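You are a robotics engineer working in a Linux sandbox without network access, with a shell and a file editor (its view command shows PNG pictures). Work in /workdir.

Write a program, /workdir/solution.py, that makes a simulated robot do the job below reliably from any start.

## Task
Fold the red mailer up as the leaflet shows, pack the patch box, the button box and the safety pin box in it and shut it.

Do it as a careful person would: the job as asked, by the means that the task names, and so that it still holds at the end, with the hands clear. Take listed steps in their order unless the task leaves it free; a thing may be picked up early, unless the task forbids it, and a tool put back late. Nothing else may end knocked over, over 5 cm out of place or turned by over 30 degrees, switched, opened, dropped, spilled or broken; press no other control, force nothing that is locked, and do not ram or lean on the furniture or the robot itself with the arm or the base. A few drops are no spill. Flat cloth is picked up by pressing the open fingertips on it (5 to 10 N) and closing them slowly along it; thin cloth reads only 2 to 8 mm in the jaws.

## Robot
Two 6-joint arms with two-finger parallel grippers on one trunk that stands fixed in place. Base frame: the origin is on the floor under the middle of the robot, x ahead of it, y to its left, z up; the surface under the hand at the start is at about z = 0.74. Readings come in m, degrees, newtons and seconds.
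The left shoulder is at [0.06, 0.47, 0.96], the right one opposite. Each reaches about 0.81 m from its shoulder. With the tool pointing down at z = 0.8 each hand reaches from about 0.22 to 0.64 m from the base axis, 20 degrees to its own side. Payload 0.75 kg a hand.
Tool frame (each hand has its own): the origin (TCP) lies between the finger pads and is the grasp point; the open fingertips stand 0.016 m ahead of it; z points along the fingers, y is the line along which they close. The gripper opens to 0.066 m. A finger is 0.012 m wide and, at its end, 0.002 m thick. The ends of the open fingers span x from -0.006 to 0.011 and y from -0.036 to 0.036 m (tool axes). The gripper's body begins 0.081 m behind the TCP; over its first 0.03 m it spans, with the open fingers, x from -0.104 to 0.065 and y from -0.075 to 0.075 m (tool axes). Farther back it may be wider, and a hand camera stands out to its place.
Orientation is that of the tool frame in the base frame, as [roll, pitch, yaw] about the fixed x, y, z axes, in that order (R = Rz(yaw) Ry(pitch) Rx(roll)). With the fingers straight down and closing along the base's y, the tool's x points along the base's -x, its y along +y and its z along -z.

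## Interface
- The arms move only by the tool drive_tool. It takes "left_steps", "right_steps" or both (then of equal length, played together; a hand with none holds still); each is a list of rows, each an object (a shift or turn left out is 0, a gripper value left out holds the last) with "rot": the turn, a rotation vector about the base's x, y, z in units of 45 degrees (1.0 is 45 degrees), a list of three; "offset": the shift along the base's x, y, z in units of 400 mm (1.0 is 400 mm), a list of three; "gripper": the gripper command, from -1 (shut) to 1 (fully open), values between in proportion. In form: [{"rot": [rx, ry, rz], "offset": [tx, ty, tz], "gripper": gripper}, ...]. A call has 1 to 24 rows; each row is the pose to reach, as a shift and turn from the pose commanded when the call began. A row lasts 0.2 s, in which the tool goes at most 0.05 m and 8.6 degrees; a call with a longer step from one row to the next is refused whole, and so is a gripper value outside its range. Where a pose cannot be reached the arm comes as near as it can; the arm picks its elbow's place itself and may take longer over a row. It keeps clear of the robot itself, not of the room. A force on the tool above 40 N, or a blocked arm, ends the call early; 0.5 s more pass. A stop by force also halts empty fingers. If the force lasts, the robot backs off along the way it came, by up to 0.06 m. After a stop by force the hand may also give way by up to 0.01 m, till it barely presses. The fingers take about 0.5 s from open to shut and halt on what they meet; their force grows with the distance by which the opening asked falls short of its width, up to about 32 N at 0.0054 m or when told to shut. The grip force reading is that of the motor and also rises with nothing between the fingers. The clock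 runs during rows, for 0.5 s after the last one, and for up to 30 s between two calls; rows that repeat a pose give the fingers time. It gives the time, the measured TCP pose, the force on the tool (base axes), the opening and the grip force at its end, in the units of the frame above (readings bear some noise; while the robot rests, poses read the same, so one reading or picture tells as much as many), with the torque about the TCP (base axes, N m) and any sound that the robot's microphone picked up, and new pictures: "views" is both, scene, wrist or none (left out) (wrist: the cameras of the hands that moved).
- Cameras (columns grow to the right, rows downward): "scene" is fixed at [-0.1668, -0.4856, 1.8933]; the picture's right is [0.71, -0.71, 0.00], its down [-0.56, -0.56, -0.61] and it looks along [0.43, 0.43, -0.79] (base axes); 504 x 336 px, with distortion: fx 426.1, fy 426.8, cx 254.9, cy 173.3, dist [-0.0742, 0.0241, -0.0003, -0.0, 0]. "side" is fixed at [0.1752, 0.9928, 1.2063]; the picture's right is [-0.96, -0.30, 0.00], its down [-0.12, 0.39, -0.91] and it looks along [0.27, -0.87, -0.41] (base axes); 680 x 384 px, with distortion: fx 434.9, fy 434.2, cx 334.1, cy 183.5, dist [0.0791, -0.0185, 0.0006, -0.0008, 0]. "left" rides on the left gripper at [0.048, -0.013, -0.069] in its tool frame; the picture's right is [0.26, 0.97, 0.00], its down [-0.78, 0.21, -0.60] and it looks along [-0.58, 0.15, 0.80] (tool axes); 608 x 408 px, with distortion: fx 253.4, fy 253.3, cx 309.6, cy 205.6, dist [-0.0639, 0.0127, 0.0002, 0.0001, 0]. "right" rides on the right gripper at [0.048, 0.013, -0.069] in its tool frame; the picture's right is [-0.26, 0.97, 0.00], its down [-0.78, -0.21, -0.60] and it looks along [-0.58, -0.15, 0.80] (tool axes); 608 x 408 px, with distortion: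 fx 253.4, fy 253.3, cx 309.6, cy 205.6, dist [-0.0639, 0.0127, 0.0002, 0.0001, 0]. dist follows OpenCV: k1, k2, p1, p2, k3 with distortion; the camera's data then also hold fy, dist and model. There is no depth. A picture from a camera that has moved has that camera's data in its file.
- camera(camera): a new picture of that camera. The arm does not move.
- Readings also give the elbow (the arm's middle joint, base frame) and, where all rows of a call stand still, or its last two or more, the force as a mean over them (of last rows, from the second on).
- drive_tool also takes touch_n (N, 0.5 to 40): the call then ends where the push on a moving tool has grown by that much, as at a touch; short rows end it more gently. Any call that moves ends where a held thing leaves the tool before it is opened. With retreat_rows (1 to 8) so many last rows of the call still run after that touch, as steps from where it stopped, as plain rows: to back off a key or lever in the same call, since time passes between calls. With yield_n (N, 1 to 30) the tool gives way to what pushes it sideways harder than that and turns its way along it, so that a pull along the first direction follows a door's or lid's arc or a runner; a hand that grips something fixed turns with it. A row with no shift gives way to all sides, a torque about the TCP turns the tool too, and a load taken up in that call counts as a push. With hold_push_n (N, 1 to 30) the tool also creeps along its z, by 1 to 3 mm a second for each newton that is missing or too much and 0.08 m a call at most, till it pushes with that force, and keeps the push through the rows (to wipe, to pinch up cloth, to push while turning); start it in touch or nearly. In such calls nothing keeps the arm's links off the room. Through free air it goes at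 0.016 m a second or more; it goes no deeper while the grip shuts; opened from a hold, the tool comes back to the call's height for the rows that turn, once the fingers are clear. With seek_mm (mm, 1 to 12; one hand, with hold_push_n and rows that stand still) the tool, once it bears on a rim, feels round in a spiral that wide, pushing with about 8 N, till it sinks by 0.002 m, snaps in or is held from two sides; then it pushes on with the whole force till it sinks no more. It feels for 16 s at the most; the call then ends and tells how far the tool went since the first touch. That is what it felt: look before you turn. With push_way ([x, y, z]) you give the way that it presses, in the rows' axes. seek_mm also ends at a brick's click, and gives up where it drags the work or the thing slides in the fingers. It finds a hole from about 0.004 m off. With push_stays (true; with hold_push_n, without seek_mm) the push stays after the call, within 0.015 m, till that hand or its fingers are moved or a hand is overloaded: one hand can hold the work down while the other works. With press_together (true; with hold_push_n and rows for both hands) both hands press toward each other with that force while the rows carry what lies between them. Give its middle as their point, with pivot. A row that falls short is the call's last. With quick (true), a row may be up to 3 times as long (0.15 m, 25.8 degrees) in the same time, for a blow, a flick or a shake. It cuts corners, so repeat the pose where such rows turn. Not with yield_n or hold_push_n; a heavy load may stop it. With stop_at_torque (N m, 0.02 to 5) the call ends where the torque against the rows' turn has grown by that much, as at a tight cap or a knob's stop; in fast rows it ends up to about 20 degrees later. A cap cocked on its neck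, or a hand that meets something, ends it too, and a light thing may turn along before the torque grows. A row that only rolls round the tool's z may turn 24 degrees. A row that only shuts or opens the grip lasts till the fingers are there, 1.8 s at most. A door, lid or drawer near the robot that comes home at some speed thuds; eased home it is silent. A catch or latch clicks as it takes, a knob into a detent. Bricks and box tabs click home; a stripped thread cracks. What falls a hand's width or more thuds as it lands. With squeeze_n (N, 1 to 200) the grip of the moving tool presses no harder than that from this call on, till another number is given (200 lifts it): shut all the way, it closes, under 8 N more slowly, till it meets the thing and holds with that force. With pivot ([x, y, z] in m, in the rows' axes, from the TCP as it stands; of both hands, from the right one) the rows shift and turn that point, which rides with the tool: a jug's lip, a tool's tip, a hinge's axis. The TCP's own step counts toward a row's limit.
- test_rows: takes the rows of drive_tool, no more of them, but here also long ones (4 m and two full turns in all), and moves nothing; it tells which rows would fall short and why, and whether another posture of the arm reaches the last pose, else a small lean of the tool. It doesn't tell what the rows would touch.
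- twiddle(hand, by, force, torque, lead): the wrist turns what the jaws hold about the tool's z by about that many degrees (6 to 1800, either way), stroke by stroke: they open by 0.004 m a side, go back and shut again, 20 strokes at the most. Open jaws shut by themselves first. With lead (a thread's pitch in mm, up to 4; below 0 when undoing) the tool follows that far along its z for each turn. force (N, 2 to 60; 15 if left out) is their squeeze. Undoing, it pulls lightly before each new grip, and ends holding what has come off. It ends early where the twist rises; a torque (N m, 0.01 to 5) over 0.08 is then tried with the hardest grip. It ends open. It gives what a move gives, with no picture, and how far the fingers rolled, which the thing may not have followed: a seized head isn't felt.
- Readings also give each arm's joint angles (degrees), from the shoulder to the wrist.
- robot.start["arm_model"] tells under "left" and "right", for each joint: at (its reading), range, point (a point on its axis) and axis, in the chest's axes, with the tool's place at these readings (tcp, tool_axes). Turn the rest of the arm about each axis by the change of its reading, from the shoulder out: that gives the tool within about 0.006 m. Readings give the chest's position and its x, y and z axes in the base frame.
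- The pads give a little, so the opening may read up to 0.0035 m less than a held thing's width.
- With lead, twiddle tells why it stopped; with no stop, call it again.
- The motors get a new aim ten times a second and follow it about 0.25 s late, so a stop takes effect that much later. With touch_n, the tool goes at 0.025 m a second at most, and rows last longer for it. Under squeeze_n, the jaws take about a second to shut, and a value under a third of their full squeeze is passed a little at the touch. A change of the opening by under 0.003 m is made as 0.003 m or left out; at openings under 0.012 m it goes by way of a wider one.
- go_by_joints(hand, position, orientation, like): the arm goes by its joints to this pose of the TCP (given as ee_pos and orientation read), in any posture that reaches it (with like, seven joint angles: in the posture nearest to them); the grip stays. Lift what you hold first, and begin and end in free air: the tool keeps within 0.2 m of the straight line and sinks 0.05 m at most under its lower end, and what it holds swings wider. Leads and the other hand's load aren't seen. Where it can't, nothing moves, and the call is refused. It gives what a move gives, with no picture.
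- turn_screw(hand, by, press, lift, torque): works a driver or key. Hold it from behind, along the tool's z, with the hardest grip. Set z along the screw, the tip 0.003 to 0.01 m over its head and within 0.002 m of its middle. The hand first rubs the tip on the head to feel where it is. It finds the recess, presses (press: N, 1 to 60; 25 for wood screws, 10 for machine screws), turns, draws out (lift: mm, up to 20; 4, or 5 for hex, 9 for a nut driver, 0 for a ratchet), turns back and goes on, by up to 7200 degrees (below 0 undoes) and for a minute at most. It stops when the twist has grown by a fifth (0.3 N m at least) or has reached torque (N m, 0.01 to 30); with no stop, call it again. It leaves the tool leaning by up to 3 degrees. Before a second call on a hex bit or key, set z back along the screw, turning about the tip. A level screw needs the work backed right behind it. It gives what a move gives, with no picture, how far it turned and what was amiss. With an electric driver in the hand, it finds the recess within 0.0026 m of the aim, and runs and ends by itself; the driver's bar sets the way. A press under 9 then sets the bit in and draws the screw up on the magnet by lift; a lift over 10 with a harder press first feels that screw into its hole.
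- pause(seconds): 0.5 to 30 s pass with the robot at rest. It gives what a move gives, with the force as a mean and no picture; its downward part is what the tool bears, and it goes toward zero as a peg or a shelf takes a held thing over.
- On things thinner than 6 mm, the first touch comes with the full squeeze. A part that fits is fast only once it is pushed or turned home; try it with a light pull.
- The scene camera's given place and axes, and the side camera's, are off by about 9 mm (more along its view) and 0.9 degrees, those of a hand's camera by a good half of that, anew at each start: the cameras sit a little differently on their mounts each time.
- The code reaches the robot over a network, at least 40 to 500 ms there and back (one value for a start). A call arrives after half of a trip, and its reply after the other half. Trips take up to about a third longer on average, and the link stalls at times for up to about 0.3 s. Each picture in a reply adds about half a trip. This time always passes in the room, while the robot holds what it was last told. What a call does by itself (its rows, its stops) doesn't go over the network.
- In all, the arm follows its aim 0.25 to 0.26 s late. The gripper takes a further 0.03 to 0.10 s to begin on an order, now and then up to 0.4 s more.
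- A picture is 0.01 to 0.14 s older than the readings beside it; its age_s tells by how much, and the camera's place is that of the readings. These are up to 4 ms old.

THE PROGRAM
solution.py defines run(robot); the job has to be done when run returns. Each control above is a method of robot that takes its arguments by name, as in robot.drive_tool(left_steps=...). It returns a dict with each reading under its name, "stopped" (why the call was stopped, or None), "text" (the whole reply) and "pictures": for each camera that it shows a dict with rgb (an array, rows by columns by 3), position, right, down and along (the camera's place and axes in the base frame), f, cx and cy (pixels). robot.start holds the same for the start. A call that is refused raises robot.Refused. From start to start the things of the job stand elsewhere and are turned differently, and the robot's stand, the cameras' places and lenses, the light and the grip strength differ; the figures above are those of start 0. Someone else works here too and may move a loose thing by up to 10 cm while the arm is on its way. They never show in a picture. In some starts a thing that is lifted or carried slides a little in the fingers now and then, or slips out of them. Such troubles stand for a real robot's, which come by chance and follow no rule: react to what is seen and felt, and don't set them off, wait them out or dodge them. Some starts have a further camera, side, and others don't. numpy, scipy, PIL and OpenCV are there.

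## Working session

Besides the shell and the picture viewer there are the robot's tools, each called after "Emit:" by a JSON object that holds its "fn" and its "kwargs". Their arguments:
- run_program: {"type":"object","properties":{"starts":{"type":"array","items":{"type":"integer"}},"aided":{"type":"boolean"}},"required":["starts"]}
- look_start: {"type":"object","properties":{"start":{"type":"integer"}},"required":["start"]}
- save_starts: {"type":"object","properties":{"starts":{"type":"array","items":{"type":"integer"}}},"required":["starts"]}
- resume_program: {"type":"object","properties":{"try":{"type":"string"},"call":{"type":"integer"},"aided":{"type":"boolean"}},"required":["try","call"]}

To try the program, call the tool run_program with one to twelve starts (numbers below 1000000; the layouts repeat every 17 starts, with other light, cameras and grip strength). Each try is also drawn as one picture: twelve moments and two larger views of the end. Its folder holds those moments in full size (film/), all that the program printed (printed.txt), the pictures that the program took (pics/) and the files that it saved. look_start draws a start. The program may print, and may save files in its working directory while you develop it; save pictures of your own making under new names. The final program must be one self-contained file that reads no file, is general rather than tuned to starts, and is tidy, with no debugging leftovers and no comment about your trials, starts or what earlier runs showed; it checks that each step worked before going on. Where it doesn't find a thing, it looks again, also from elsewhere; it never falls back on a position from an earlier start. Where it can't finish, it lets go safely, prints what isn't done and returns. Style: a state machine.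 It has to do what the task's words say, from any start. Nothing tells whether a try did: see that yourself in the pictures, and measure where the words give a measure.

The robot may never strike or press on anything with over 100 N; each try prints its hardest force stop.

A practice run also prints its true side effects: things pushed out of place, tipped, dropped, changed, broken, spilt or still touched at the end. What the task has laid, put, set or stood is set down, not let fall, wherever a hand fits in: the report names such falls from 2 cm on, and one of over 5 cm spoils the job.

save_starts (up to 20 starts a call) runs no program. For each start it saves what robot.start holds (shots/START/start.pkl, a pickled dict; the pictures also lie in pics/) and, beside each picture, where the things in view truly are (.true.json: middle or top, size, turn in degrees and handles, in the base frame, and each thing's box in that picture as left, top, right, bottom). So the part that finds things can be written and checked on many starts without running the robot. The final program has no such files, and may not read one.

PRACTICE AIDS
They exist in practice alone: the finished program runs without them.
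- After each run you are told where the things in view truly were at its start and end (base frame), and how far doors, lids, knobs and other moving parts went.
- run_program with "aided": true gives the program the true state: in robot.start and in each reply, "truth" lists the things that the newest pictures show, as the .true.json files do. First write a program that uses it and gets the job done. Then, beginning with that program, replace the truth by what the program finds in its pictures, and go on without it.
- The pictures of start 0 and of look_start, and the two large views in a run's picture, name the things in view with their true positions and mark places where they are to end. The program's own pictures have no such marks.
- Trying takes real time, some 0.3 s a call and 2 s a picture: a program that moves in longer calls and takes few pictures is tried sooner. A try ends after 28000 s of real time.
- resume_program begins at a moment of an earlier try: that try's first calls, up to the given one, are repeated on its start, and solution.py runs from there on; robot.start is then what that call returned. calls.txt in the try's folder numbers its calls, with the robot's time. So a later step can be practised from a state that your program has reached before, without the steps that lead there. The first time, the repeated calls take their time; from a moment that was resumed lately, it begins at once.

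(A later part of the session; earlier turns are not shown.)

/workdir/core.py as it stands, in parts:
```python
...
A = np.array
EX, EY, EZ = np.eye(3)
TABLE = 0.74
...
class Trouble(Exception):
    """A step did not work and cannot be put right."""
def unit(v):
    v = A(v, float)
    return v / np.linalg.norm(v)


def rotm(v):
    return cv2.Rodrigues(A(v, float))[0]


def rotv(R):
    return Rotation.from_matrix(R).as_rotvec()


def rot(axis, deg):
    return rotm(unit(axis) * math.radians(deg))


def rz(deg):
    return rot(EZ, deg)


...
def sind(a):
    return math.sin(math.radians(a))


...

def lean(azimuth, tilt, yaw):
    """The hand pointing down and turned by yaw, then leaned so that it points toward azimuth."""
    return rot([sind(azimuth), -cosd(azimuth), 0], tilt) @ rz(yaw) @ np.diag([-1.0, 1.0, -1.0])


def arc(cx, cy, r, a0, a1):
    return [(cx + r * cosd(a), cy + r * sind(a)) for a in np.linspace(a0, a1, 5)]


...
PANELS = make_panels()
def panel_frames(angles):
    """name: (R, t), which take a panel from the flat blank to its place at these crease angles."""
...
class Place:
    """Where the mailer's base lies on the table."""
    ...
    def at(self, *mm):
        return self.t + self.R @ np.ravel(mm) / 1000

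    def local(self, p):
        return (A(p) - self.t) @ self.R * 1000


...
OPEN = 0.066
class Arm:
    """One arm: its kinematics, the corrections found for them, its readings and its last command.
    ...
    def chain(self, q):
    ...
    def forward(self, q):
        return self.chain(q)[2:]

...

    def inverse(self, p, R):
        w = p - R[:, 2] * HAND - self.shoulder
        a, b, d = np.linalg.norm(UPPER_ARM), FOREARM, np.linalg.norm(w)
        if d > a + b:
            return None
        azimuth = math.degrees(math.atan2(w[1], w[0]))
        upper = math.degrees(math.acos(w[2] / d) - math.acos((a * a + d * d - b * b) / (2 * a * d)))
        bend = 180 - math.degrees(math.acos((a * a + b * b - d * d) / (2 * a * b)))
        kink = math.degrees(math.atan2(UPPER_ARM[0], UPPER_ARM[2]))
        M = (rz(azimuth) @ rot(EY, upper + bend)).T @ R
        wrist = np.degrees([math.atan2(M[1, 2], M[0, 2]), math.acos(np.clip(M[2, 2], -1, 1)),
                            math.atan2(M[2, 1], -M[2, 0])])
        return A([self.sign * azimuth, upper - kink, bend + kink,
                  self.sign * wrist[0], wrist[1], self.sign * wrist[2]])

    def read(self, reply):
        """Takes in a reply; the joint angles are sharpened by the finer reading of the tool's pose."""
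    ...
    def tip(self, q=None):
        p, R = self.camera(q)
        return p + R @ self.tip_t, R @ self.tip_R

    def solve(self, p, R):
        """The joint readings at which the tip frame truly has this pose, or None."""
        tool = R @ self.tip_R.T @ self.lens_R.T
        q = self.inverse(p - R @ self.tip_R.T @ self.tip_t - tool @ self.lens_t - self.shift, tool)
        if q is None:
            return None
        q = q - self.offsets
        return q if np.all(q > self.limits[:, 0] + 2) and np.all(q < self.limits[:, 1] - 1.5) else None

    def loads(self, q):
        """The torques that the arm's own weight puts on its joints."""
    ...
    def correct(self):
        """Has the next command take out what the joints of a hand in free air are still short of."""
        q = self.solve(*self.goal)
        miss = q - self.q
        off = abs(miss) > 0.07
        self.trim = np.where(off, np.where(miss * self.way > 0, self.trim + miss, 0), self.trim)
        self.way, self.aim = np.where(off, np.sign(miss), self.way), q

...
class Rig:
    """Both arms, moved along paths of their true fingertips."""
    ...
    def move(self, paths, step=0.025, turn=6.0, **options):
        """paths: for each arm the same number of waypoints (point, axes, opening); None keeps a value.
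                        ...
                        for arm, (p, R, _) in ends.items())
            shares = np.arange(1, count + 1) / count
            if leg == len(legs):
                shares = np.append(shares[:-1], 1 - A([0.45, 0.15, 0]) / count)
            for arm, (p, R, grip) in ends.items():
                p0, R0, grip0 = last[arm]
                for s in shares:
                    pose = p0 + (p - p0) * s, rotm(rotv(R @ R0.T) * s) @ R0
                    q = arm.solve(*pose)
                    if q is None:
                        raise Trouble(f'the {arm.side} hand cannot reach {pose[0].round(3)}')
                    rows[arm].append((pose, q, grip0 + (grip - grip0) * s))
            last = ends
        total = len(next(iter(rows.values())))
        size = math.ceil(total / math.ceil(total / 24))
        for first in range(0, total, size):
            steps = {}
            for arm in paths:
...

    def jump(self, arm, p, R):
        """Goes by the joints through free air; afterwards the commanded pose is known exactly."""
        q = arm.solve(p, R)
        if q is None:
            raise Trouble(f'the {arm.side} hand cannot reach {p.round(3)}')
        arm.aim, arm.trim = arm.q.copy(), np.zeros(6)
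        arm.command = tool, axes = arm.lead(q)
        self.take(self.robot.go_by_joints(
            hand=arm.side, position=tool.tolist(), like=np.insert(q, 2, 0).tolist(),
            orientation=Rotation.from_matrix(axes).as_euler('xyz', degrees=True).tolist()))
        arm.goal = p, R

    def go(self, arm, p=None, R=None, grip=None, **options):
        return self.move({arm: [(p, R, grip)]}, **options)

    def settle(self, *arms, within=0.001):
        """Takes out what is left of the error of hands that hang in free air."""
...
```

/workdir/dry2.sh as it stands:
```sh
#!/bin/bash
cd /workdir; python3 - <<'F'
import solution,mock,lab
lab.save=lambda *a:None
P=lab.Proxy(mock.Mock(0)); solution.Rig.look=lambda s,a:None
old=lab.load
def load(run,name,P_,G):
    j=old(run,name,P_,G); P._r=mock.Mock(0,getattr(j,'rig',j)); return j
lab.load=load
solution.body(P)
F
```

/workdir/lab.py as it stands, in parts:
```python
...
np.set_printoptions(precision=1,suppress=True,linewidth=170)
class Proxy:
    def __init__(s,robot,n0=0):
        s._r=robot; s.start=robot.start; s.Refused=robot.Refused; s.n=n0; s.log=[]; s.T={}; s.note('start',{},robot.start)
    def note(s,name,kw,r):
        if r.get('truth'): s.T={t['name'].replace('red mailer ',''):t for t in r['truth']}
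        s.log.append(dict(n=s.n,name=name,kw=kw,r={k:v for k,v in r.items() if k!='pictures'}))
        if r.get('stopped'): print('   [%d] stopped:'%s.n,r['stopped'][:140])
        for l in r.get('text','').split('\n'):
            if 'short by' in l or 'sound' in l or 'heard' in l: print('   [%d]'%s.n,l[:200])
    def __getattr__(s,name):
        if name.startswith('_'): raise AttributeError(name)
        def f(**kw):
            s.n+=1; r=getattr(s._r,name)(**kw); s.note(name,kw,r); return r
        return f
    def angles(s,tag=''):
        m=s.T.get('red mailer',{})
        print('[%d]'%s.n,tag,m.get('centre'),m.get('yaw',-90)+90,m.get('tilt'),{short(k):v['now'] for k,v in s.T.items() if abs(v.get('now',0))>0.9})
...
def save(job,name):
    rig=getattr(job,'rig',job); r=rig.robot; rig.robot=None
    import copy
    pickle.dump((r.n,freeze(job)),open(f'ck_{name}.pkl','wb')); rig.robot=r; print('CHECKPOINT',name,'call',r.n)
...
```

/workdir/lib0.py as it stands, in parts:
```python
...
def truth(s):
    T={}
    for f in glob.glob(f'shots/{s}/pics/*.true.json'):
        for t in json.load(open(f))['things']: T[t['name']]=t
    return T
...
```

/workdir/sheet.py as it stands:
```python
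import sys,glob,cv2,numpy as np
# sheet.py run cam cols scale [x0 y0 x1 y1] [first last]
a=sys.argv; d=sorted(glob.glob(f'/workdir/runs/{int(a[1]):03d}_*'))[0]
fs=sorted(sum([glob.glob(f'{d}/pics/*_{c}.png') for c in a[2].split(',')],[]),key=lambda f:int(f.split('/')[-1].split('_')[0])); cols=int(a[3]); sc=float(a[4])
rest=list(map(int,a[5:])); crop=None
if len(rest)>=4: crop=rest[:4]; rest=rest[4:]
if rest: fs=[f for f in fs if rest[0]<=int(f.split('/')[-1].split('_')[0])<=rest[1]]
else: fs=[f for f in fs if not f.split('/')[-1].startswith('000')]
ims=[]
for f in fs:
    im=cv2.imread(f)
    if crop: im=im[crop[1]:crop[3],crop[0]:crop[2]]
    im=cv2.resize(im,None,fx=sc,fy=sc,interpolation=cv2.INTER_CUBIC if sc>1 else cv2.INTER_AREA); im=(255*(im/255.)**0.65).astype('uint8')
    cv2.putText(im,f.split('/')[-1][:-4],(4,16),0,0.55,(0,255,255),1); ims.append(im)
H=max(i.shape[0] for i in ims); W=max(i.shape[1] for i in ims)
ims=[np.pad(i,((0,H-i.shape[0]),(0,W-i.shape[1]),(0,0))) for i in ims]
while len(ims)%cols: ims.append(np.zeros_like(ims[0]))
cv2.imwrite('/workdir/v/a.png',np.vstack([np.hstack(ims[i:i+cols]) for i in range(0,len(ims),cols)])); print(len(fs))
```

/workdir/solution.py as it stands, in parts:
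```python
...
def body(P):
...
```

```bash
cd /workdir && python3 - <<'E'
s=open('src/a_geometry.py').read()
a=s.index('def lean('); b=s.index('def arc(')
s=s[:a]+'''def aim(azimuth, tilt, roll=0):
    """Axes of a hand whose fingers lean by tilt from straight down toward azimuth.

    With no roll the fingers lie side by side and the hand's camera is beneath them; a roll of 90
    puts one finger under the other and the camera on the left."""
    return rz(azimuth) @ rot(EY, -tilt) @ np.diag([-1.0, 1.0, -1.0]) @ rz(roll)


'''+s[b:]
open('src/a_geometry.py','w').write(s)
s=open('src/c_arm.py').read()
s=s.replace('''    def inverse(self, p, R):
''','''    def inverse(self, p, R, like=None):
        """Joint angles for a pose of the tool: with the wrist bent down, or nearest to the angles `like`."""
''')
s=s.replace('''        return A([self.sign * azimuth, upper - kink, bend + kink,
                  self.sign * wrist[0], wrist[1], self.sign * wrist[2]])
''','''        q = A([self.sign * azimuth, upper - kink, bend + kink,
               self.sign * wrist[0], wrist[1], self.sign * wrist[2]])
        if like is None:
            return q
        ways = [like + (v - like + 180) % 360 - 180 for v in (q, q * [1, 1, 1, 1, -1, 1] + [0, 0, 0, 180, 0, 180])]
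        return min(ways, key=lambda v: abs(v - like).sum())
''')
s=s.replace("def solve(self, p, R):","def solve(self, p, R, like=None):")
s=s.replace("self.shift, tool)\n","self.shift, tool, like)\n")
s=s.replace("q = self.solve(*self.goal)\n","q = self.solve(*self.goal, self.aim)\n")
s=s.replace('''                    q = arm.solve(*pose)
''','''                    q = arm.solve(*pose, rows[arm][-1][1] if rows[arm] else arm.aim)
''')
s=s.replace('''    def jump(self, arm, p, R):''','''    def jump(self, arm, p, R, like=None):''').replace('''        q = arm.solve(p, R)
        if q is None:
            raise Trouble(f'the {arm.side} hand cannot reach {p.round(3)}')''','''        q = arm.solve(p, R, like)
        if q is None:
            raise Trouble(f'the {arm.side} hand cannot reach {p.round(3)}')''')
open('src/c_arm.py','w').write(s)
E
cat > exp_cal.py <<'E'
def truth_place(P):
    m=P.T['red mailer']; return Place(m['centre'][0],m['centre'][1],m['yaw']+90)
def err(arm):
    p,R=arm.tip(); return np.append((p-arm.goal[0])*1000,np.degrees(rotv(R@arm.goal[1].T)))
E
cat > chk.py <<'E'
"offline clearance checks"
import numpy as np, cv2, core
from core import *
from scipy.spatial import cKDTree
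def boxpts(x0,x1,y0,y1,d0,d1,n=6.):
    g=[np.linspace(a,b,max(2,int(abs(b-a)/n)+1)) for a,b in ((x0,x1),(y0,y1),(-d1,-d0))]
    P=np.stack(np.meshgrid(*g,indexing='ij'),-1); m=np.zeros(P.shape[:3],bool); m[[0,-1]]=m[:,[0,-1]]=m[:,:,[0,-1]]=True; return P[m]
def hand(w,side):
    w*=1000; parts={}
    for s,nm in ((1,'f+'),(-1,'f-')):
        parts[nm]=np.vstack([boxpts(-4.9-.357*d,4.9+.205*d,s*(w/2+.097*d),s*(w/2+2.3+.415*d),d,d,4.) for d in np.arange(0,98,3.)])
    parts['rail']=boxpts(-32,32,-55,55,97,135); parts['motor']=boxpts(-30,30,-30,30,135,235)
    parts['d405']=boxpts(-104,-30,-22,22,97,150); c=-13 if side=='left' else 13; parts['cam']=boxpts(32,65,c-15,c+15,85,115)
    return {k:v/1000 for k,v in parts.items()}
def cloud(arm,q,w):
    p,R=arm.tip(q); parts={k:v@R.T+p for k,v in hand(w,arm.side).items()}
    pts=arm.chain(q)[0]; e,wr=pts[2],pts[3]; d=unit(wr-e); u=unit(np.cross(d,EZ)); v=np.cross(d,u)
    parts['arm']=A([e+(wr-e)*t+.035*(u*np.cos(a)+v*np.sin(a)) for t in np.linspace(0,1,25) for a in np.arange(12)*np.pi/6]); return parts
def panel_dist(P,place,angles):
    F=panel_frames(angles); Q=(P-place.t)@place.R; out={}
    for k,(R,t) in F.items():
        U=(Q-t)@R; poly=PANELS[k][3]
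        if k=='front': poly=A([(-132,-95),(-59,-95),(-59,95),(-132,95)])/1000
        n=np.roll(poly,-1,0)-poly; n=np.column_stack([n[:,1],-n[:,0]]); n/=np.linalg.norm(n,axis=1,keepdims=True)+1e-12
        e=(U[:,:2]@n.T-np.sum(n*poly,1)).max(1); out[k]=np.hypot(np.maximum(e,0),np.maximum(abs(U[:,2]-.0015)-.0015,0)).min()*1000
    return out
def state(arms,qs,ws,place=None,angles=None):
    C=[cloud(a,q,w) for a,q,w in zip(arms,qs,ws)]; out={}
    for a,c in zip(arms,C):
        h=a.side[0].upper()
        for k,P in c.items():
            if k[0]!='f': out[f'{h}.{k}-table']=(P[:,2].min()-TABLE)*1000
            out[f'{h}.{k}-stand']=np.hypot(np.maximum(P[:,0]-.19,0),np.maximum(P[:,2]-.833,0)).min()*1000
            lf=A([np.maximum(.60+np.maximum(P[:,2]-.74,0)*.45-P[:,0],0),np.maximum(P[:,1]-.16,0),np.maximum(P[:,2]-1.03,0)]); out[f'{h}.{k}-leaflet']=np.linalg.norm(lf,axis=0).min()*1000
            if place is not None and (P[:,2].min()<1.02):
                for n,d in panel_dist(P,place,angles).items(): out[f'{h}.{k}:{n}']=d
    out['hands']=cKDTree(np.vstack(list(C[0].values()))).query(np.vstack(list(C[1].values())))[0].min()*1000
    return out
def draw(arms,qs,ws,place,angles,size=420):
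    "three views in the mailer frame"
    C=[(np.vstack(list(cloud(a,q,w).values()))-place.t)@place.R for a,q,w in zip(arms,qs,ws)]; ims=[]
    for M in (A([[0,-1,0],[-1,0,0]]),A([[0,-1,0],[0,0,-1]]),A([[1,0,0],[0,0,-1]])):
        im=np.full((size,size,3),255,'uint8'); c=A([.5,.5 if M[1,0] else .85])*size; px=lambda P:np.round(P@M.T*size/.6+c).astype('int32')
        for P,col in zip(C,((200,120,0),(0,150,0))):
            for u in px(P): cv2.circle(im,tuple(map(int,u)),0,col,-1)
        for k,(R,t) in panel_frames(angles).items():
            poly=PANELS[k][3]; cv2.polylines(im,[px(np.column_stack([poly,np.full(len(poly),.0015)])@R.T+t)],True,(0,0,220),1)
        ims.append(im)
    return np.hstack(ims)
E
cat > mock.py <<'E'
"kinematic stand-in for offline path checks (no physics, no pictures); prints tight spots per call"
import pickle, numpy as np, core, lib0, chk, cv2
from scipy.spatial.transform import Rotation as Ro
class Mock:
    class Refused(Exception): pass
    job=None; quiet=False; shots=[]
    def __init__(s,start=0,rig=None):
        s.start=pickle.load(open(f'/workdir/shots/{start}/start.pkl','rb')); s.start['truth']=list(lib0.truth(start).values())
        s.a={h:core.Arm(h,s.start) for h in ('left','right')}; s.state={k:v for k,v in s.start.items() if k not in('arm_model',)}; s.g={'left':1,'right':1}; s.time=0; s.said=None
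        if rig:
            for a in rig.arms: s.a[a.side].command=a.command; s.a[a.side].q=a.q.copy(); s.g[a.side]=a.grip/.033-1
            s.update()
    def update(s):
        for h,a in s.a.items():
            p,R=a.forward(a.q); s.state.update({h+'_ee_pos':p.tolist(),h+'_orientation':Ro.from_matrix(R).as_euler('xyz',degrees=True).tolist(),h+'_joint angles':np.insert(a.q,2,0).tolist(),h+'_width':(s.g[h]+1)*.033})
    def now(s): return [a.q.copy() for a in s.a.values()],[(g+1)*.033 for g in s.g.values()]
    def check(s,trace,tag):
        j=Mock.job
        if j is None or Mock.quiet: return
        worst={}
        for qs,ws in trace[::-1][::3]:
            for k,v in chk.state(j.rig.arms,qs,ws,j.place,j.angles).items(): worst[k]=min(v,worst.get(k,1e9))
        out=[f'{k}={v:.0f}' for k,v in worst.items() if (v<(1.5 if '.f' in k else 8) if ':' in k else v<(25 if k=='hands' else 12))]
        for i,h in enumerate('LR'):
            Q=np.array([t[0][i] for t in trace])
            if np.ptp(Q,axis=0).max()>.5:
                if Q[:,1].max()>64: out.append(f'{h}.q2={Q[:,1].max():.0f}')
                if abs(Q[:,4]).min()<15: out.append(f'{h}.q6={abs(Q[:,4]).min():.0f}')
                if abs(Q[:,5]).max()>160: out.append(f'{h}.q7={abs(Q[:,5]).max():.0f}')
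                if abs(Q[:,3]).max()>120: out.append(f'{h}.q5={abs(Q[:,3]).max():.0f}')
        if out and out!=s.said: print('      ~',tag,' '.join(out))
        s.said=out
    def snap(s):
        j=Mock.job; Mock.shots.append(chk.draw(j.rig.arms,*s.now(),j.place,j.angles)); S=Mock.shots+[Mock.shots[0]*0]*(len(Mock.shots)%1); cv2.imwrite('/workdir/v/a.png',np.vstack(S))
    def drive_tool(s,**kw):
        c0={h:a.command for h,a in s.a.items()}; trace=[s.now()]; n=len(kw.get('left_steps') or kw.get('right_steps')); s.time+=n*.2+.8
        for i in range(n):
            for h,a in s.a.items():
                if not kw.get(h+'_steps'): continue
                p0,R0=c0[h]; row=kw[h+'_steps'][i]
                a.command=(p0+np.array(row['offset'])*.4,core.rotm(np.array(row['rot'])*np.pi/4)@R0); q=a.inverse(*a.command,a.q); s.g[h]=row['gripper']
                if q is None or np.any(q<a.limits[:,0]) or np.any(q>a.limits[:,1]): print('MOCK: out of reach',h,q); continue
                if abs(q-a.q).max()>25: print('MOCK: jump',h,a.q,q)
                G=a.loads(q); q=q+core.SAG_PER_LOAD*G; pl=core.PLAY+core.PLAY_PER_LOAD*abs(G); a.q=np.clip(a.q,q-pl,q+pl)
            trace.append(s.now())
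        s.check(trace,'drive'); s.update(); return dict(s.state)
    def go_by_joints(s,hand,position,orientation,like=None):
        a=s.a[hand]; a.command=(np.array(position),Ro.from_euler('xyz',orientation,degrees=True).as_matrix()); q=a.inverse(*a.command,np.delete(np.array(like),2)); q0=a.q; trace=[]; s.time+=3
        G=a.loads(q); q=q+core.SAG_PER_LOAD*G; pl=core.PLAY+core.PLAY_PER_LOAD*abs(G); q=np.clip(q0,q-pl,q+pl)
        for t in np.linspace(0,1,31): a.q=q0+(q-q0)*t; trace.append(s.now())
        s.check(trace,'jump'); s.update(); return dict(s.state)
    def camera(s,camera): return dict(s.state)
    def pause(s,seconds): return dict(s.state)
E
cat > dry.sh <<'E'
#!/bin/bash
# dry.sh [start] : runs solution.body on the kinematic mock
cd /workdir; python3 - <<F
import solution,mock,lab
lab.save=lambda *a:None; lab.DRY=True
P=lab.Proxy(mock.Mock(${1:-0})); solution.Rig.look=lambda s,a:None
old=lab.load
def load(run,name,P_,G):
    j=old(run,name,P_,G); P._r=mock.Mock(0,getattr(j,'rig',j)); mock.Mock.job=j if hasattr(j,'rig') else None; return j
lab.load=load
solution.body(P); print('sim time %.0f'%P._r.time)
F
E
rm dry2.sh; sed -i 's/^class Proxy:/DRY=False\nclass Proxy:/' lab.py
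cat src/*.py > core.py; python3 - <<'E'
from core import *
import pickle
np.set_printoptions(precision=0,suppress=True,linewidth=170)
st=pickle.load(open('shots/0/start.pkl','rb')); L,R=Arm('left',st),Arm('right',st)
pl=Place(.335,0.02,0)
for tilt in (0,20,40,55,70):
  for az in (60,90,110):
    print(tilt,az,[R.solve(pl.at(0,-90,50),aim(az,tilt,r)) for r in (90,-90,0)])
E
```

```text
0 60 [array([55., 37., 84., -0., 59., 85.]), array([ 56.,  37.,  84.,   0.,  59., -94.]), array([56., 38., 83.,  0., 59., -4.])]
0 90 [array([55., 38., 83., -0., 59., 55.]), array([  56.,   37.,   85.,    0.,   58., -124.]), array([ 56.,  38.,  83.,   0.,  59., -34.])]
0 110 [array([55., 38., 83., -0., 59., 35.]), array([  56.,   37.,   85.,    0.,   58., -144.]), array([ 56.,  38.,  83.,   0.,  59., -54.])]
20 60 [array([ 54.,  28., 105.,   4.,  27.,  80.]), array([ 55.,  28., 105.,   4.,  27., -98.]), array([ 55.,  28., 104.,   4.,  28.,  -8.])]
20 90 [array([ 49.,  30., 101.,  22.,  36.,  33.]), array([  50.,   29.,  102.,   22.,   35., -147.]), array([ 50.,  30., 100.,  22.,  36., -56.])]
20 110 [array([47., 33., 95., 25., 45., 11.]), array([  48.,   32.,   97.,   26.,   44., -170.]), array([ 48.,  33.,  95.,  25.,  45., -79.])]
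40 60 [array([ 53.,  25., 121., 144.,   8., -60.]), array([ 54.,  25., 121., 151.,   7., 114.]), array([  54.,   25.,  120.,  144.,    7., -149.])]
40 90 [array([ 43.,  29., 113.,  75.,  29., -23.]), array([ 44.,  29., 114.,  77.,  28., 156.]), array([  44.,   29.,  113.,   75.,   29., -112.])]
40 110 [array([ 40.,  34., 102.,  59.,  45., -24.]), array([ 40.,  33., 104.,  60.,  44., 155.]), array([  40.,   34.,  103.,   59.,   45., -114.])]
55 60 [array([ 52.,  29., 129., 168.,  34., -85.]), array([ 54.,  29., 129., 171.,  34.,  94.]), None]
55 90 [array([ 39.,  33., 118., 105.,  42., -56.]), array([ 40.,  33., 120., 107.,  41., 122.]), array([  39.,   33.,  119.,  106.,   41., -146.])]
55 110 [array([ 35.,  39., 105.,  78.,  54., -45.]), array([ 35.,  38., 107.,  79.,  54., 134.]), array([  35.,   38.,  106.,   78.,   54., -135.])]
70 60 [array([ 51.,  38., 132., 171.,  60., -88.]), array([ 53.,  38., 132., 173.,  60.,  91.]), None]
70 90 [array([ 35.,  41., 119., 117.,  60., -72.]), array([ 36.,  41., 121., 119.,  60., 107.]), array([  36.,   40.,  120.,  118.,   60., -162.])]
70 110 [array([ 31.,  46., 104.,  89.,  67., -58.]), array([ 31.,  46., 106.,  90.,  67., 120.]), array([  32.,   45.,  105.,   90.,   67., -148.])]
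```

```bash
cd /workdir && cat > exp_job.py <<'E'
NAMES={'front':'front wall','back':'back wall','lid':'lid','tuck':'tuck flap'}
for _s,_w in (('l','left'),('r','right')):
    NAMES.update({_s+'fe':_w+' front ear',_s+'be':_w+' back ear',_s+'w':_w+' lid wing',_s+'o':_w+' outer wall',_s+'t':_w+' wall top',_s+'i':_w+' inner wall'})
class Job:
    def __init__(self,rig):
        self.rig=rig; self.place=rig.place; self.angles={}
        if lab.DRY:
            import mock; mock.Mock.job=self
    def pose(self,point,az,tilt,roll=0,grip=0.0,lower=False):
        R=self.place.R@aim(az,tilt,roll); p=self.place.at(point)
        if lower: p=p+R[:,1]*np.sign(R[2,1])*grip/2
        return p,R,grip
    def where(self,arm,lower=False):
        p,R=arm.tip()
        return self.place.local(p-R[:,1]*np.sign(R[2,1])*arm.width/2 if lower else p)
    def truth(self,tag='',cam=None,place=False,**expect):
        P=self.rig.robot
        if lab.DRY:
            self.angles.update(expect); print(tag); return
        if cam: P.camera(camera=cam)
        for k,n in NAMES.items():
            if n in P.T: self.angles[k]=P.T[n]['now']
        m=P.T.get('red mailer'); s=''
        if m:
            s='at %s yaw %+.0f tilt %s'%(self.place.local(m['centre']).round(),m['yaw']+90-self.place.yaw,m['tilt'])
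            if place: self.place=exact_place(P)
        print('[%d]'%P.n,tag,s,' '.join('%s=%.0f'%(k,v) if abs(v)>5 else '%s=%.1f'%(k,v) for k,v in self.angles.items() if abs(v)>.5 and NAMES[k] in P.T))
    def snap(self):
        if lab.DRY: self.rig.robot._r.snap()
def exact_place(P):
    m=P.T['red mailer']; pl=truth_place(P); U=[(0,0)]; V=[m['centre'][:2]]
    for n,u in (('front wall',(-59,0)),('back wall',(59,0)),('left outer wall',(0,98.3)),('right outer wall',(0,-98.3))):
        if n in P.T: U.append(u); V.append(P.T[n]['pivot'][:2])
    U=A(U)/1000; V=A(V); f=least_squares(lambda x:np.append((U@rz(x[2])[:2,:2].T+x[:2]-V).ravel(),(x[2]-pl.yaw)*.001),[pl.x,pl.y,pl.yaw]); return Place(*f.x)
E
cat exp_cal.py exp_job.py - <<'E' | ./mk.sh
def body(P):
    rig=lab.load('007_start0','cal',P,globals()); L,R=rig.arms
    for a in rig.arms: a.trim=np.zeros(6)
    J=Job(rig); pl=J.place
    rig.jump(L,A([.33,.42,1.0]),aim(0,0))
    boxes=[((.476,-.035),72,.04,(.51,-.305)),((.398,-.048),96,.052,(.51,-.23)),((.298,-.054),75,.046,(.51,-.155))]
    first=True
    for (x,y),az,w,(x1,y1) in boxes:
        R0=aim(az,15); R1=aim(0,15)
        if first: rig.jump(R,A([x,y,.82]),R0)
        rig.go(R,A([x,y,.79]),R0,OPEN); rig.settle(R); first=False
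        rig.go(R,A([x,y,.745]),step=.012); rig.go(R,grip=0,squeeze_n=10); rig.go(R); print('grip',R.width)
        rig.move({R:[(A([x,y,.79]),None,None),(A([x1,y1,.79]),R1,None)]}); rig.go(R,A([x1,y1,.7445]),step=.01); rig.go(R,grip=w+.014); rig.go(R,A([x1,y1,.79]))
    rig.go(R,A([.35,-.25,.95]),aim(40,10))
    rig.jump(L,*J.pose((0,0,50),0,0)[:2]); rig.go(L,*J.pose((0,0,12),0,0,grip=OPEN)); rig.settle(L); J.truth('before drag','left')
    lab.save(J,'p')
    rig.go(L,*J.pose((0,0,-1),0,0,grip=OPEN),step=.005); print(J.where(L),L.force)
    goal=Place(.415,.14,35)
    for s in (.33,.66,1):
        J.place=Place(pl.x+(goal.x-pl.x)*s,pl.y+(goal.y-pl.y)*s,pl.yaw+(goal.yaw-pl.yaw)*min(1,s*1.3))
        rig.go(L,*J.pose((0,0,-1),0,0,grip=OPEN),step=.01,turn=2); print(J.where(L),L.force,err(L)); J.truth('drag')
    rig.go(L,*J.pose((-20,0,200),0,10,grip=OPEN)); J.truth('dragged','left',place=True); P.camera(camera='scene')
    lab.save(J,'A')
E
./dry.sh
```

```text
grip 0.0
grip 0.0
grip 0.0
before drag
      ~ drive L.f+:base=0 L.f-:base=0
[-0.  0. -1.] [ 0.  -0.3 -0.6]
[-0.  0. -1.] [ 0.  -0.3 -0.6] [-0.  0. -0.  0.  0.  0.]
drag
[-0.  0. -1.] [ 0.  -0.3 -0.6] [-0.1  0.  -0.   0.   0.   0. ]
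drag
[-0.2  0.  -1. ] [ 0.  -0.3 -0.6] [-0.1 -0.1 -0.  -0.   0.   0. ]
drag
dragged
sim time 79
```

Emit:
{"fn": "resume_program", "kwargs": {"try": "007_start0", "call": 74, "aided": true}}

```text
start 0: the program ran to its end; ended at 175 s after 41 calls; force stops 0; side effects: none; picture: runs/015_start0/film.png
truly, at the start (base frame, m): red mailer middle [0.361, 0.286, 0.741], turned -74.0 degrees; patch box middle [0.398, -0.048, 0.748], turned -84.0 degrees; red mailer inside top [0.365, 0.287, 0.743], turned -74.0 degrees; button box middle [0.298, -0.054, 0.748], turned -105.0 degrees; safety pin box middle [0.476, -0.035, 0.748], turned -108.0 degrees; red mailer front wall middle [0.27, 0.26, 0.741], turned to 0.0 degrees (shut 90.0, open 0.0); red mailer right front ear middle [0.304, 0.143, 0.741], turned to -0.0 degrees (shut 90.0, open 0.0); red mailer right outer wall middle [0.398, 0.156, 0.741], turned to -0.0 degrees (shut 90.0, open 0.0); red mailer back wall middle [0.453, 0.312, 0.741], turned to -0.0 degrees (shut 90.0, open 0.0); red mailer right inner wall middle [0.42, 0.08, 0.741], turned to 0.0 degrees (shut 90.0, open 0.0); red mailer right wall top middle [0.409, 0.118, 0.741], turned to 0.0 degrees (shut 90.0, open 0.0); red mailer left front ear middle [0.237, 0.377, 0.741], turned to -0.0 degrees (shut 90.0, open 0.0); red mailer right back ear middle [0.485, 0.195, 0.741], turned to 0.0 degrees (shut 90.0, open 0.0); red mailer left outer wall middle [0.324, 0.416, 0.741], turned to -0.0 degrees (shut 90.0, open 0.0); red mailer left back ear middle [0.418, 0.428, 0.741], turned to 0.0 degrees (shut 90.0, open 0.0); red mailer left wall top middle [0.313, 0.454, 0.741], turned to 0.0 degrees (shut 90.0, open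 0.0)
truly, at the end (base frame, m): red mailer middle [0.401, 0.167, 0.742], turned -65.0 degrees; patch box middle [0.508, -0.232, 0.748], turned 180.0 degrees; red mailer inside top [0.405, 0.169, 0.743], turned -65.0 degrees; button box middle [0.51, -0.157, 0.748], turned -180.0 degrees; safety pin box middle [0.509, -0.307, 0.748], turned -180.0 degrees; red mailer front wall middle [0.315, 0.126, 0.742], turned to 0.0 degrees (shut 90.0, open 0.0); red mailer right outer wall middle [0.459, 0.045, 0.742], turned to -0.0 degrees (shut 90.0, open 0.0); red mailer right front ear middle [0.368, 0.017, 0.742], turned to 0.0 degrees (shut 90.0, open 0.0); red mailer back wall middle [0.488, 0.208, 0.742], turned to -0.0 degrees (shut 90.0, open 0.0); red mailer right wall top middle [0.476, 0.009, 0.741], turned to 0.0 degrees (shut 90.0, open 0.0); red mailer right back ear middle [0.538, 0.098, 0.742], turned to 0.0 degrees (shut 90.0, open 0.0); red mailer left outer wall middle [0.343, 0.289, 0.742], turned to 0.0 degrees (shut 90.0, open 0.0); red mailer left front ear middle [0.264, 0.236, 0.742], turned to 0.0 degrees (shut 90.0, open 0.0); red mailer right inner wall middle [0.493, -0.026, 0.742], turned to 0.0 degrees (shut 90.0, open 0.0); red mailer left back ear middle [0.434, 0.317, 0.742], turned to 0.0 degrees (shut 90.0, open 0.0); red mailer left wall top middle [0.326, 0.325, 0.742], turned to -0.0 degrees (shut 90.0, open 0.0)
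truly, parts that move: red mailer front wall turns from 90 (shut) to 0 (open) degrees: 0 at the start, 0 to 0 on the way, 0 at the end; red mailer right front ear turns from 90 (shut) to 0 (open) degrees: -0 at the start, -0 to -0 on the way, 0 at the end; red mailer right outer wall turns from 90 (shut) to 0 (open) degrees: -0 at the start, -0 to -0 on the way, -0 at the end; red mailer back wall turns from 90 (shut) to 0 (open) degrees: -0 at the start, -0 to -0 on the way, -0 at the end; red mailer right inner wall turns from 90 (shut) to 0 (open) degrees: 0 at the start, 0 to 0 on the way, 0 at the end; red mailer right wall top turns from 90 (shut) to 0 (open) degrees: 0 at the start, 0 to 0 on the way, 0 at the end; red mailer left front ear turns from 90 (shut) to 0 (open) degrees: -0 at the start, -0 to -0 on the way, 0 at the end; red mailer right back ear turns from 90 (shut) to 0 (open) degrees: 0 at the start, 0 to 0 on the way, 0 at the end
```

```bash
cd /workdir && cat runs/015_start0/out.txt;  python3 sheet.py 15 left,scene 3 0.7
```

```text
grip 0.0389
grip 0.0508
grip 0.0449
[108] before drag at [-2. -0.  1.] yaw +0 tilt 0 
CHECKPOINT p call 108
[-0.2  0.3  2.6] [-4.4  2.2 17.4]
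[ 1.5 -0.   2.6] [-4.3  6.  15.6] [ 1.4  0.6  3.6 -0.  -0.2 -0.2]
[110] drag at [-2.  9.  1.] yaw -5 tilt 0 
[ 2.  -0.   2.7] [-4.3  5.4  7.9] [ 1.7  1.   3.7 -0.1 -0.1 -0.1]
[111] drag at [-0. 16.  1.] yaw -9 tilt 0 
[ 1.8 -0.6  3. ] [-3.4  5.2  5.5] [ 1.8  0.6  4.  -0.2 -0.1  0.2]
[112] drag at [ 4. 30.  1.] yaw -10 tilt 0 
[114] dragged at [ 4. 30.  2.] yaw -10 tilt 0 
CHECKPOINT A call 115
real time 95 s
3
```

View /workdir/v/a.png

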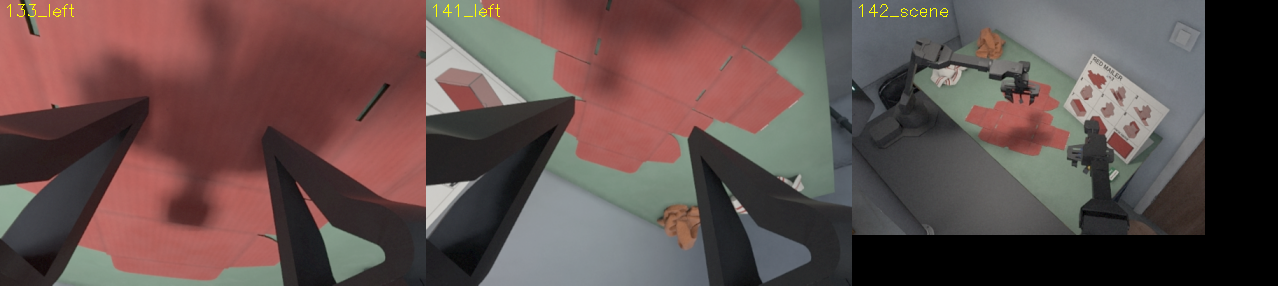

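```bash
cd /workdir && cat exp_cal.py exp_job.py - <<'E' | ./mk.sh
def body(P):
    J=lab.load('015_start0','p',P,globals()); rig=J.rig; L,R=rig.arms
    def drag(pt,depth,dx,dy,dyaw,grip=OPEN,az=0,step=.01):
        pl=J.place; rig.go(L,*J.pose((*pt,12),az,0,grip=grip)); rig.go(L,*J.pose((*pt,3-depth),az,0,grip=grip),step=.005); f=L.force
        c=pl.at(*pt,0); t=c+A([dx,dy,0])/1000+rz(dyaw)@(pl.t-c); J.place=Place(t[0],t[1],pl.yaw+dyaw)
        rig.go(L,*J.pose((*pt,3-depth),az,0,grip=grip),step=step,turn=2); print(pt,depth,(dx,dy,dyaw),f,L.force,err(L)); 
        rig.go(L,*J.pose((*pt,15),az,0,grip=grip)); J.truth('   ->',place=True)
    drag((0,0),9,0,-60,0)
    drag((0,0),9,0,60,0,step=.004)
    drag((0,0),5,0,-60,0)
    drag((0,0),9,0,60,0,grip=0)
    drag((0,0),9,0,-60,10)
    drag((-95,122),7,0,0,10,grip=.045,az=90)
    drag((-95,122),7,0,-40,10,grip=.045,az=90)
    drag((0,175),7,0,40,-10,az=90)
    drag((0,0),9,40,0,0)
E
./dry.sh | grep -v '^(' | tail -3
```

```text
   ->
      ~ drive L.f+-stand=0 L.q7=172
      ~ drive L.f+-stand=0 L.f+:lfe=0 L.f-:lfe=0 L.rail-stand=0 L.d405-stand=0 L.q7=172Traceback (most recent call last):
  File "<stdin>", line 8, in <module>
  File "/workdir/solution.py", line 617, in body
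    drag((-95,122),7,0,-40,10,grip=.045,az=90)
    ~~~~^^^^^^^^^^^^^^^^^^^^^^^^^^^^^^^^^^^^^^
  File "/workdir/solution.py", line 609, in drag
    rig.go(L,*J.pose((*pt,3-depth),az,0,grip=grip),step=step,turn=2); print(pt,depth,(dx,dy,dyaw),f,L.force,err(L));
    ~~~~~~^^^^^^^^^^^^^^^^^^^^^^^^^^^^^^^^^^^^^^^^^^^^^^^^^^^^^^^^^^
  File "/workdir/solution.py", line 548, in go
    return self.move({arm: [(p, R, grip)]}, **options)
           ~~~~~~~~~^^^^^^^^^^^^^^^^^^^^^^^^^^^^^^^^^^
  File "/workdir/solution.py", line 507, in move
    raise Trouble(f'the {arm.side} hand cannot reach {pose[0].round(3)}')
solution.Trouble: the left hand cannot reach [0.2 0.3 0.7]
```

Emit:
{"fn": "resume_program", "kwargs": {"try": "015_start0", "call": 108, "aided": true}}

```text
start 0: the program ran to its end; ended at 233 s after 36 calls; force stops 1, the hardest at 41 N; side effects: none; picture: runs/016_start0/film.png
truly, at the start (base frame, m): red mailer middle [0.361, 0.286, 0.741], turned -74.0 degrees; patch box middle [0.398, -0.048, 0.748], turned -84.0 degrees; red mailer inside top [0.365, 0.287, 0.743], turned -74.0 degrees; button box middle [0.298, -0.054, 0.748], turned -105.0 degrees; safety pin box middle [0.476, -0.035, 0.748], turned -108.0 degrees; red mailer front wall middle [0.27, 0.26, 0.741], turned to 0.0 degrees (shut 90.0, open 0.0); red mailer right front ear middle [0.304, 0.143, 0.741], turned to -0.0 degrees (shut 90.0, open 0.0); red mailer right outer wall middle [0.398, 0.156, 0.741], turned to -0.0 degrees (shut 90.0, open 0.0); red mailer back wall middle [0.453, 0.312, 0.741], turned to -0.0 degrees (shut 90.0, open 0.0); red mailer right inner wall middle [0.42, 0.08, 0.741], turned to 0.0 degrees (shut 90.0, open 0.0); red mailer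 right wall top middle [0.409, 0.118, 0.741], turned to 0.0 degrees (shut 90.0, open 0.0); red mailer left front ear middle [0.237, 0.377, 0.741], turned to -0.0 degrees (shut 90.0, open 0.0); red mailer right back ear middle [0.485, 0.195, 0.741], turned to 0.0 degrees (shut 90.0, open 0.0); red mailer left outer wall middle [0.324, 0.416, 0.741], turned to -0.0 degrees (shut 90.0, open 0.0); red mailer left back ear middle [0.418, 0.428, 0.741], turned to 0.0 degrees (shut 90.0, open 0.0); red mailer left wall top middle [0.313, 0.454, 0.741], turned to 0.0 degrees (shut 90.0, open 0.0)
truly, at the end (base frame, m): red mailer middle [0.42, 0.23, 0.742], turned -66.0 degrees; patch box middle [0.508, -0.232, 0.748], turned 180.0 degrees; red mailer inside top [0.424, 0.232, 0.743], turned -66.0 degrees; button box middle [0.51, -0.157, 0.748], turned -180.0 degrees; safety pin box middle [0.509, -0.307, 0.748], turned -180.0 degrees; red mailer back wall middle [0.508, 0.269, 0.742], turned to -0.0 degrees (shut 90.0, open 0.0); red mailer front wall middle [0.334, 0.191, 0.742], turned to 0.0 degrees (shut 90.0, open 0.0); red mailer right outer wall middle [0.476, 0.107, 0.742], turned to 0.0 degrees (shut 90.0, open 0.0); red mailer left outer wall middle [0.365, 0.353, 0.742], turned to 0.0 degrees (shut 90.0, open 0.0); red mailer right back ear middle [0.556, 0.158, 0.742], turned to 0.0 degrees (shut 90.0, open 0.0); red mailer left back ear middle [0.456, 0.379, 0.742], turned to 0.0 degrees (shut 90.0, open 0.0); red mailer right front ear middle [0.384, 0.081, 0.742], turned to 0.0 degrees (shut 90.0, open 0.0); red mailer left front ear middle [0.285, 0.302, 0.742], turned to 0.0 degrees (shut 90.0, open 0.0); red mailer right wall top middle [0.492, 0.07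, 0.742], turned to -0.0 degrees (shut 90.0, open 0.0); red mailer left wall top middle [0.349, 0.389, 0.742], turned to -0.1 degrees (shut 90.0, open 0.0); red mailer lid middle [0.593, 0.308, 0.742], turned to -0.0 degrees (shut 90.0, open 0.0)
truly, parts that move: red mailer front wall turns from 90 (shut) to 0 (open) degrees: 0 at the start, 0 to 0 on the way, 0 at the end; red mailer right front ear turns from 90 (shut) to 0 (open) degrees: -0 at the start, -0 to -0 on the way, 0 at the end; red mailer right outer wall turns from 90 (shut) to 0 (open) degrees: -0 at the start, -0 to -0 on the way, 0 at the end; red mailer back wall turns from 90 (shut) to 0 (open) degrees: -0 at the start, -0 to -0 on the way, -0 at the end; red mailer right inner wall turns from 90 (shut) to 0 (open) degrees: 0 at the start, 0 to 0 on the way, 0 at the end; red mailer right wall top turns from 90 (shut) to 0 (open) degrees: 0 at the start, 0 to 0 on the way, -0 at the end; red mailer left front ear turns from 90 (shut) to 0 (open) degrees: -0 at the start, -0 to -0 on the way, 0 at the end; red mailer right back ear turns from 90 (shut) to 0 (open) degrees: 0 at the start, 0 to 0 on the way, 0 at the end
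```

```bash
cd /workdir && cat runs/016_start0/out.txt
```

```text
(0, 0) 9 (0, -60, 0) [-6.7  2.8 26.4] [-1.6  9.2 18.2] [ 6.4  3.6  8.9 -0.1 -0.6  0.2]
[112]    -> at [6. 1. 2.] yaw +1 tilt 0 
(0, 0) 9 (0, 60, 0) [-9.2  6.4 23.2] [ 1.2 -5.   8. ] [ 4.9 -7.1  9.2 -1.1 -1.1  0.5]
[116]    -> at [ -0. -10.   2.] yaw -2 tilt 0 
(0, 0) 5 (0, -60, 0) [-5.2  3.5 12. ] [-1.8  5.5  8.7] [ 5.1  2.4  4.9  0.  -0.7 -0.3]
[120]    -> at [7. 7. 2.] yaw +2 tilt 0 
(0, 0) 9 (0, 60, 0) [-7.3  5.7 25.1] [ 3.  -3.8  3.8] [ 5.1 -5.6  8.6 -0.9 -1.4 -0.4]
[124]    -> at [  0. -16.   2.] yaw -2 tilt 0 
(0, 0) 9 (0, -60, 10) [-9.1  5.3 22.1] [-2.5  9.4 19.8] [ 7.2  2.9  8.9 -0.1 -0.8 -0.4]
[128]    -> at [5. 3. 2.] yaw -5 tilt 0 
   [130] left hand out of reach, approached as far as the arm can: row 2 (row 2: the arm would meet the robot's body; short by 0.003 m and 0.0 degrees)
   [131] stopped: stopped in row 7 (left hand): the force on the tool passed its limit at 41 N (the readings are from after the stop); the commanded pose is n
(-95, 122) 7 (0, 0, 10) [-0.1 -0.3  1.5] [-0.3 -1.6  3.7] [0. 0. 0. 0. 0. 0.]
[132]    -> at [-20. -14.   2.] yaw -9 tilt 0 
(-95, 122) 7 (0, -40, 10) [-5.5  6.4 22.6] [-2.3  9.7 20.7] [ 4.9  0.3  6.9 -0.4 -0.8 -1.1]
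[136]    -> at [-1. -1.  2.] yaw -1 tilt 0 
(0, 175) 7 (0, 40, -10) [-7.4  4.3 23.1] [ 2.1 -4.1  5. ] [ 5.6 -4.4  6.8 -0.7 -1.3  0.1]
[140]    -> at [14. -5.  2.] yaw +4 tilt 0 
(0, 0) 9 (40, 0, 0) [-7.1  3.7 14.5] [-7.6  0.4 10.6] [ 1.9 -4.8  8.8 -0.7  0.1 -0.3]
[144]    -> at [-5.  1.  2.] yaw +0 tilt 0 
real time 112 s
```

```bash
cd /workdir && cat >> exp_job.py <<'E'
def drag(J,arm,pt,goal,az=90,grip=.045,tilt=0,depth=7):
    rig=J.rig; pl=J.place
    rig.go(arm,*J.pose((*pt,25),az,tilt,grip=grip)); rig.go(arm,*J.pose((*pt,3-depth),az,tilt,grip=grip),step=.006); way=[]
    for s in np.linspace(0,1,5)[1:]:
        J.place=Place(pl.x+(goal.x-pl.x)*s,pl.y+(goal.y-pl.y)*s,pl.yaw+(goal.yaw-pl.yaw)*min(1,s*1.2)); way.append(J.pose((*pt,3-depth),az,tilt,grip=grip))
    rig.move({arm:way},step=.01,turn=2); rig.go(arm,*J.pose((*pt,25),az,tilt,grip=grip))
def hold(J,arm,pt,az,tilt,roll=0,depth=6,jump=True):
    rig=J.rig
    (rig.jump if jump else rig.go)(arm,*J.pose((*pt,60),az,tilt,roll)[:2]); rig.go(arm,*J.pose((*pt,15),az,tilt,roll))
    rig.go(arm,*J.pose((*pt,3+5*sind(tilt)-depth),az,tilt,roll),step=.006); print('hold',J.where(arm),arm.force)
E
cat exp_cal.py exp_job.py - <<'E' | ./mk.sh
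def body(P):
    J=lab.load('015_start0','p',P,globals()); rig=J.rig; L,R=rig.arms
    drag(J,L,(95,122),Place(.415,.14,35)); J.truth('dragged','left',place=True)
    rig.go(L,*J.pose((150,120,120),-90,25,0,grip=OPEN)); J.truth('','left',place=True); print(J.place.x,J.place.y,J.place.yaw)
    hold(J,R,(-30,-70),20,38)
    lab.save(J,'A')
    def at(Y,Z): return J.pose((200,Y,Z),-90,tilt,roll,OPEN,True)
    roll=-90; tilt=30
    rig.go(L,*at(160,40)); J.truth('','left')
    def show(tag): print('    ',tag,J.where(L,True),L.force,[P.T.get(n,{}).get('now') for n in ('left lid wing','lid','back wall')])
    for tilt,dz in ((15,-4),(22,-4),(30,-4),(30,0),(38,-4),(22,0)):
        print('--',tilt,dz)
        rig.go(L,*at(158,12)); rig.go(L,*at(157,dz),step=.005); show('down')
        for k in range(2):
            rig.go(L,*at(137,dz),step=.004); show('push')
            if J.where(L,True)[1]<146: break
            if k==0:
                rig.go(L,*at(137,7),step=.003); show('up')
                rig.move({L:[at(156,7),at(157,dz),at(157,dz)]},step=.005); show('again')
        rig.go(L,*at(139,12),step=.003); show('lift')
        rig.move({L:[at(165,15),at(165,25),at(138,25),at(138,8)]}); rig.go(L,*at(138,0),step=.005); rig.go(L,*at(138,12)); J.truth('flat')
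E
./dry.sh | grep -v '^     [a-z]' | head -20
```

```text
      ~ drive L.f+:lbe=0 L.f-:lbe=0
draggedTraceback (most recent call last):
  File "<stdin>", line 8, in <module>
  File "/workdir/solution.py", line 617, in body
    rig.go(L,*J.pose((150,120,120),-90,25,0,grip=OPEN)); J.truth('','left',place=True); print(J.place.x,J.place.y,J.place.yaw)
    ~~~~~~^^^^^^^^^^^^^^^^^^^^^^^^^^^^^^^^^^^^^^^^^^^^^
  File "/workdir/solution.py", line 548, in go
    return self.move({arm: [(p, R, grip)]}, **options)
           ~~~~~~~~~^^^^^^^^^^^^^^^^^^^^^^^^^^^^^^^^^^
  File "/workdir/solution.py", line 507, in move
    raise Trouble(f'the {arm.side} hand cannot reach {pose[0].round(3)}')
solution.Trouble: the left hand cannot reach [0.4 0.3 0.8]
```

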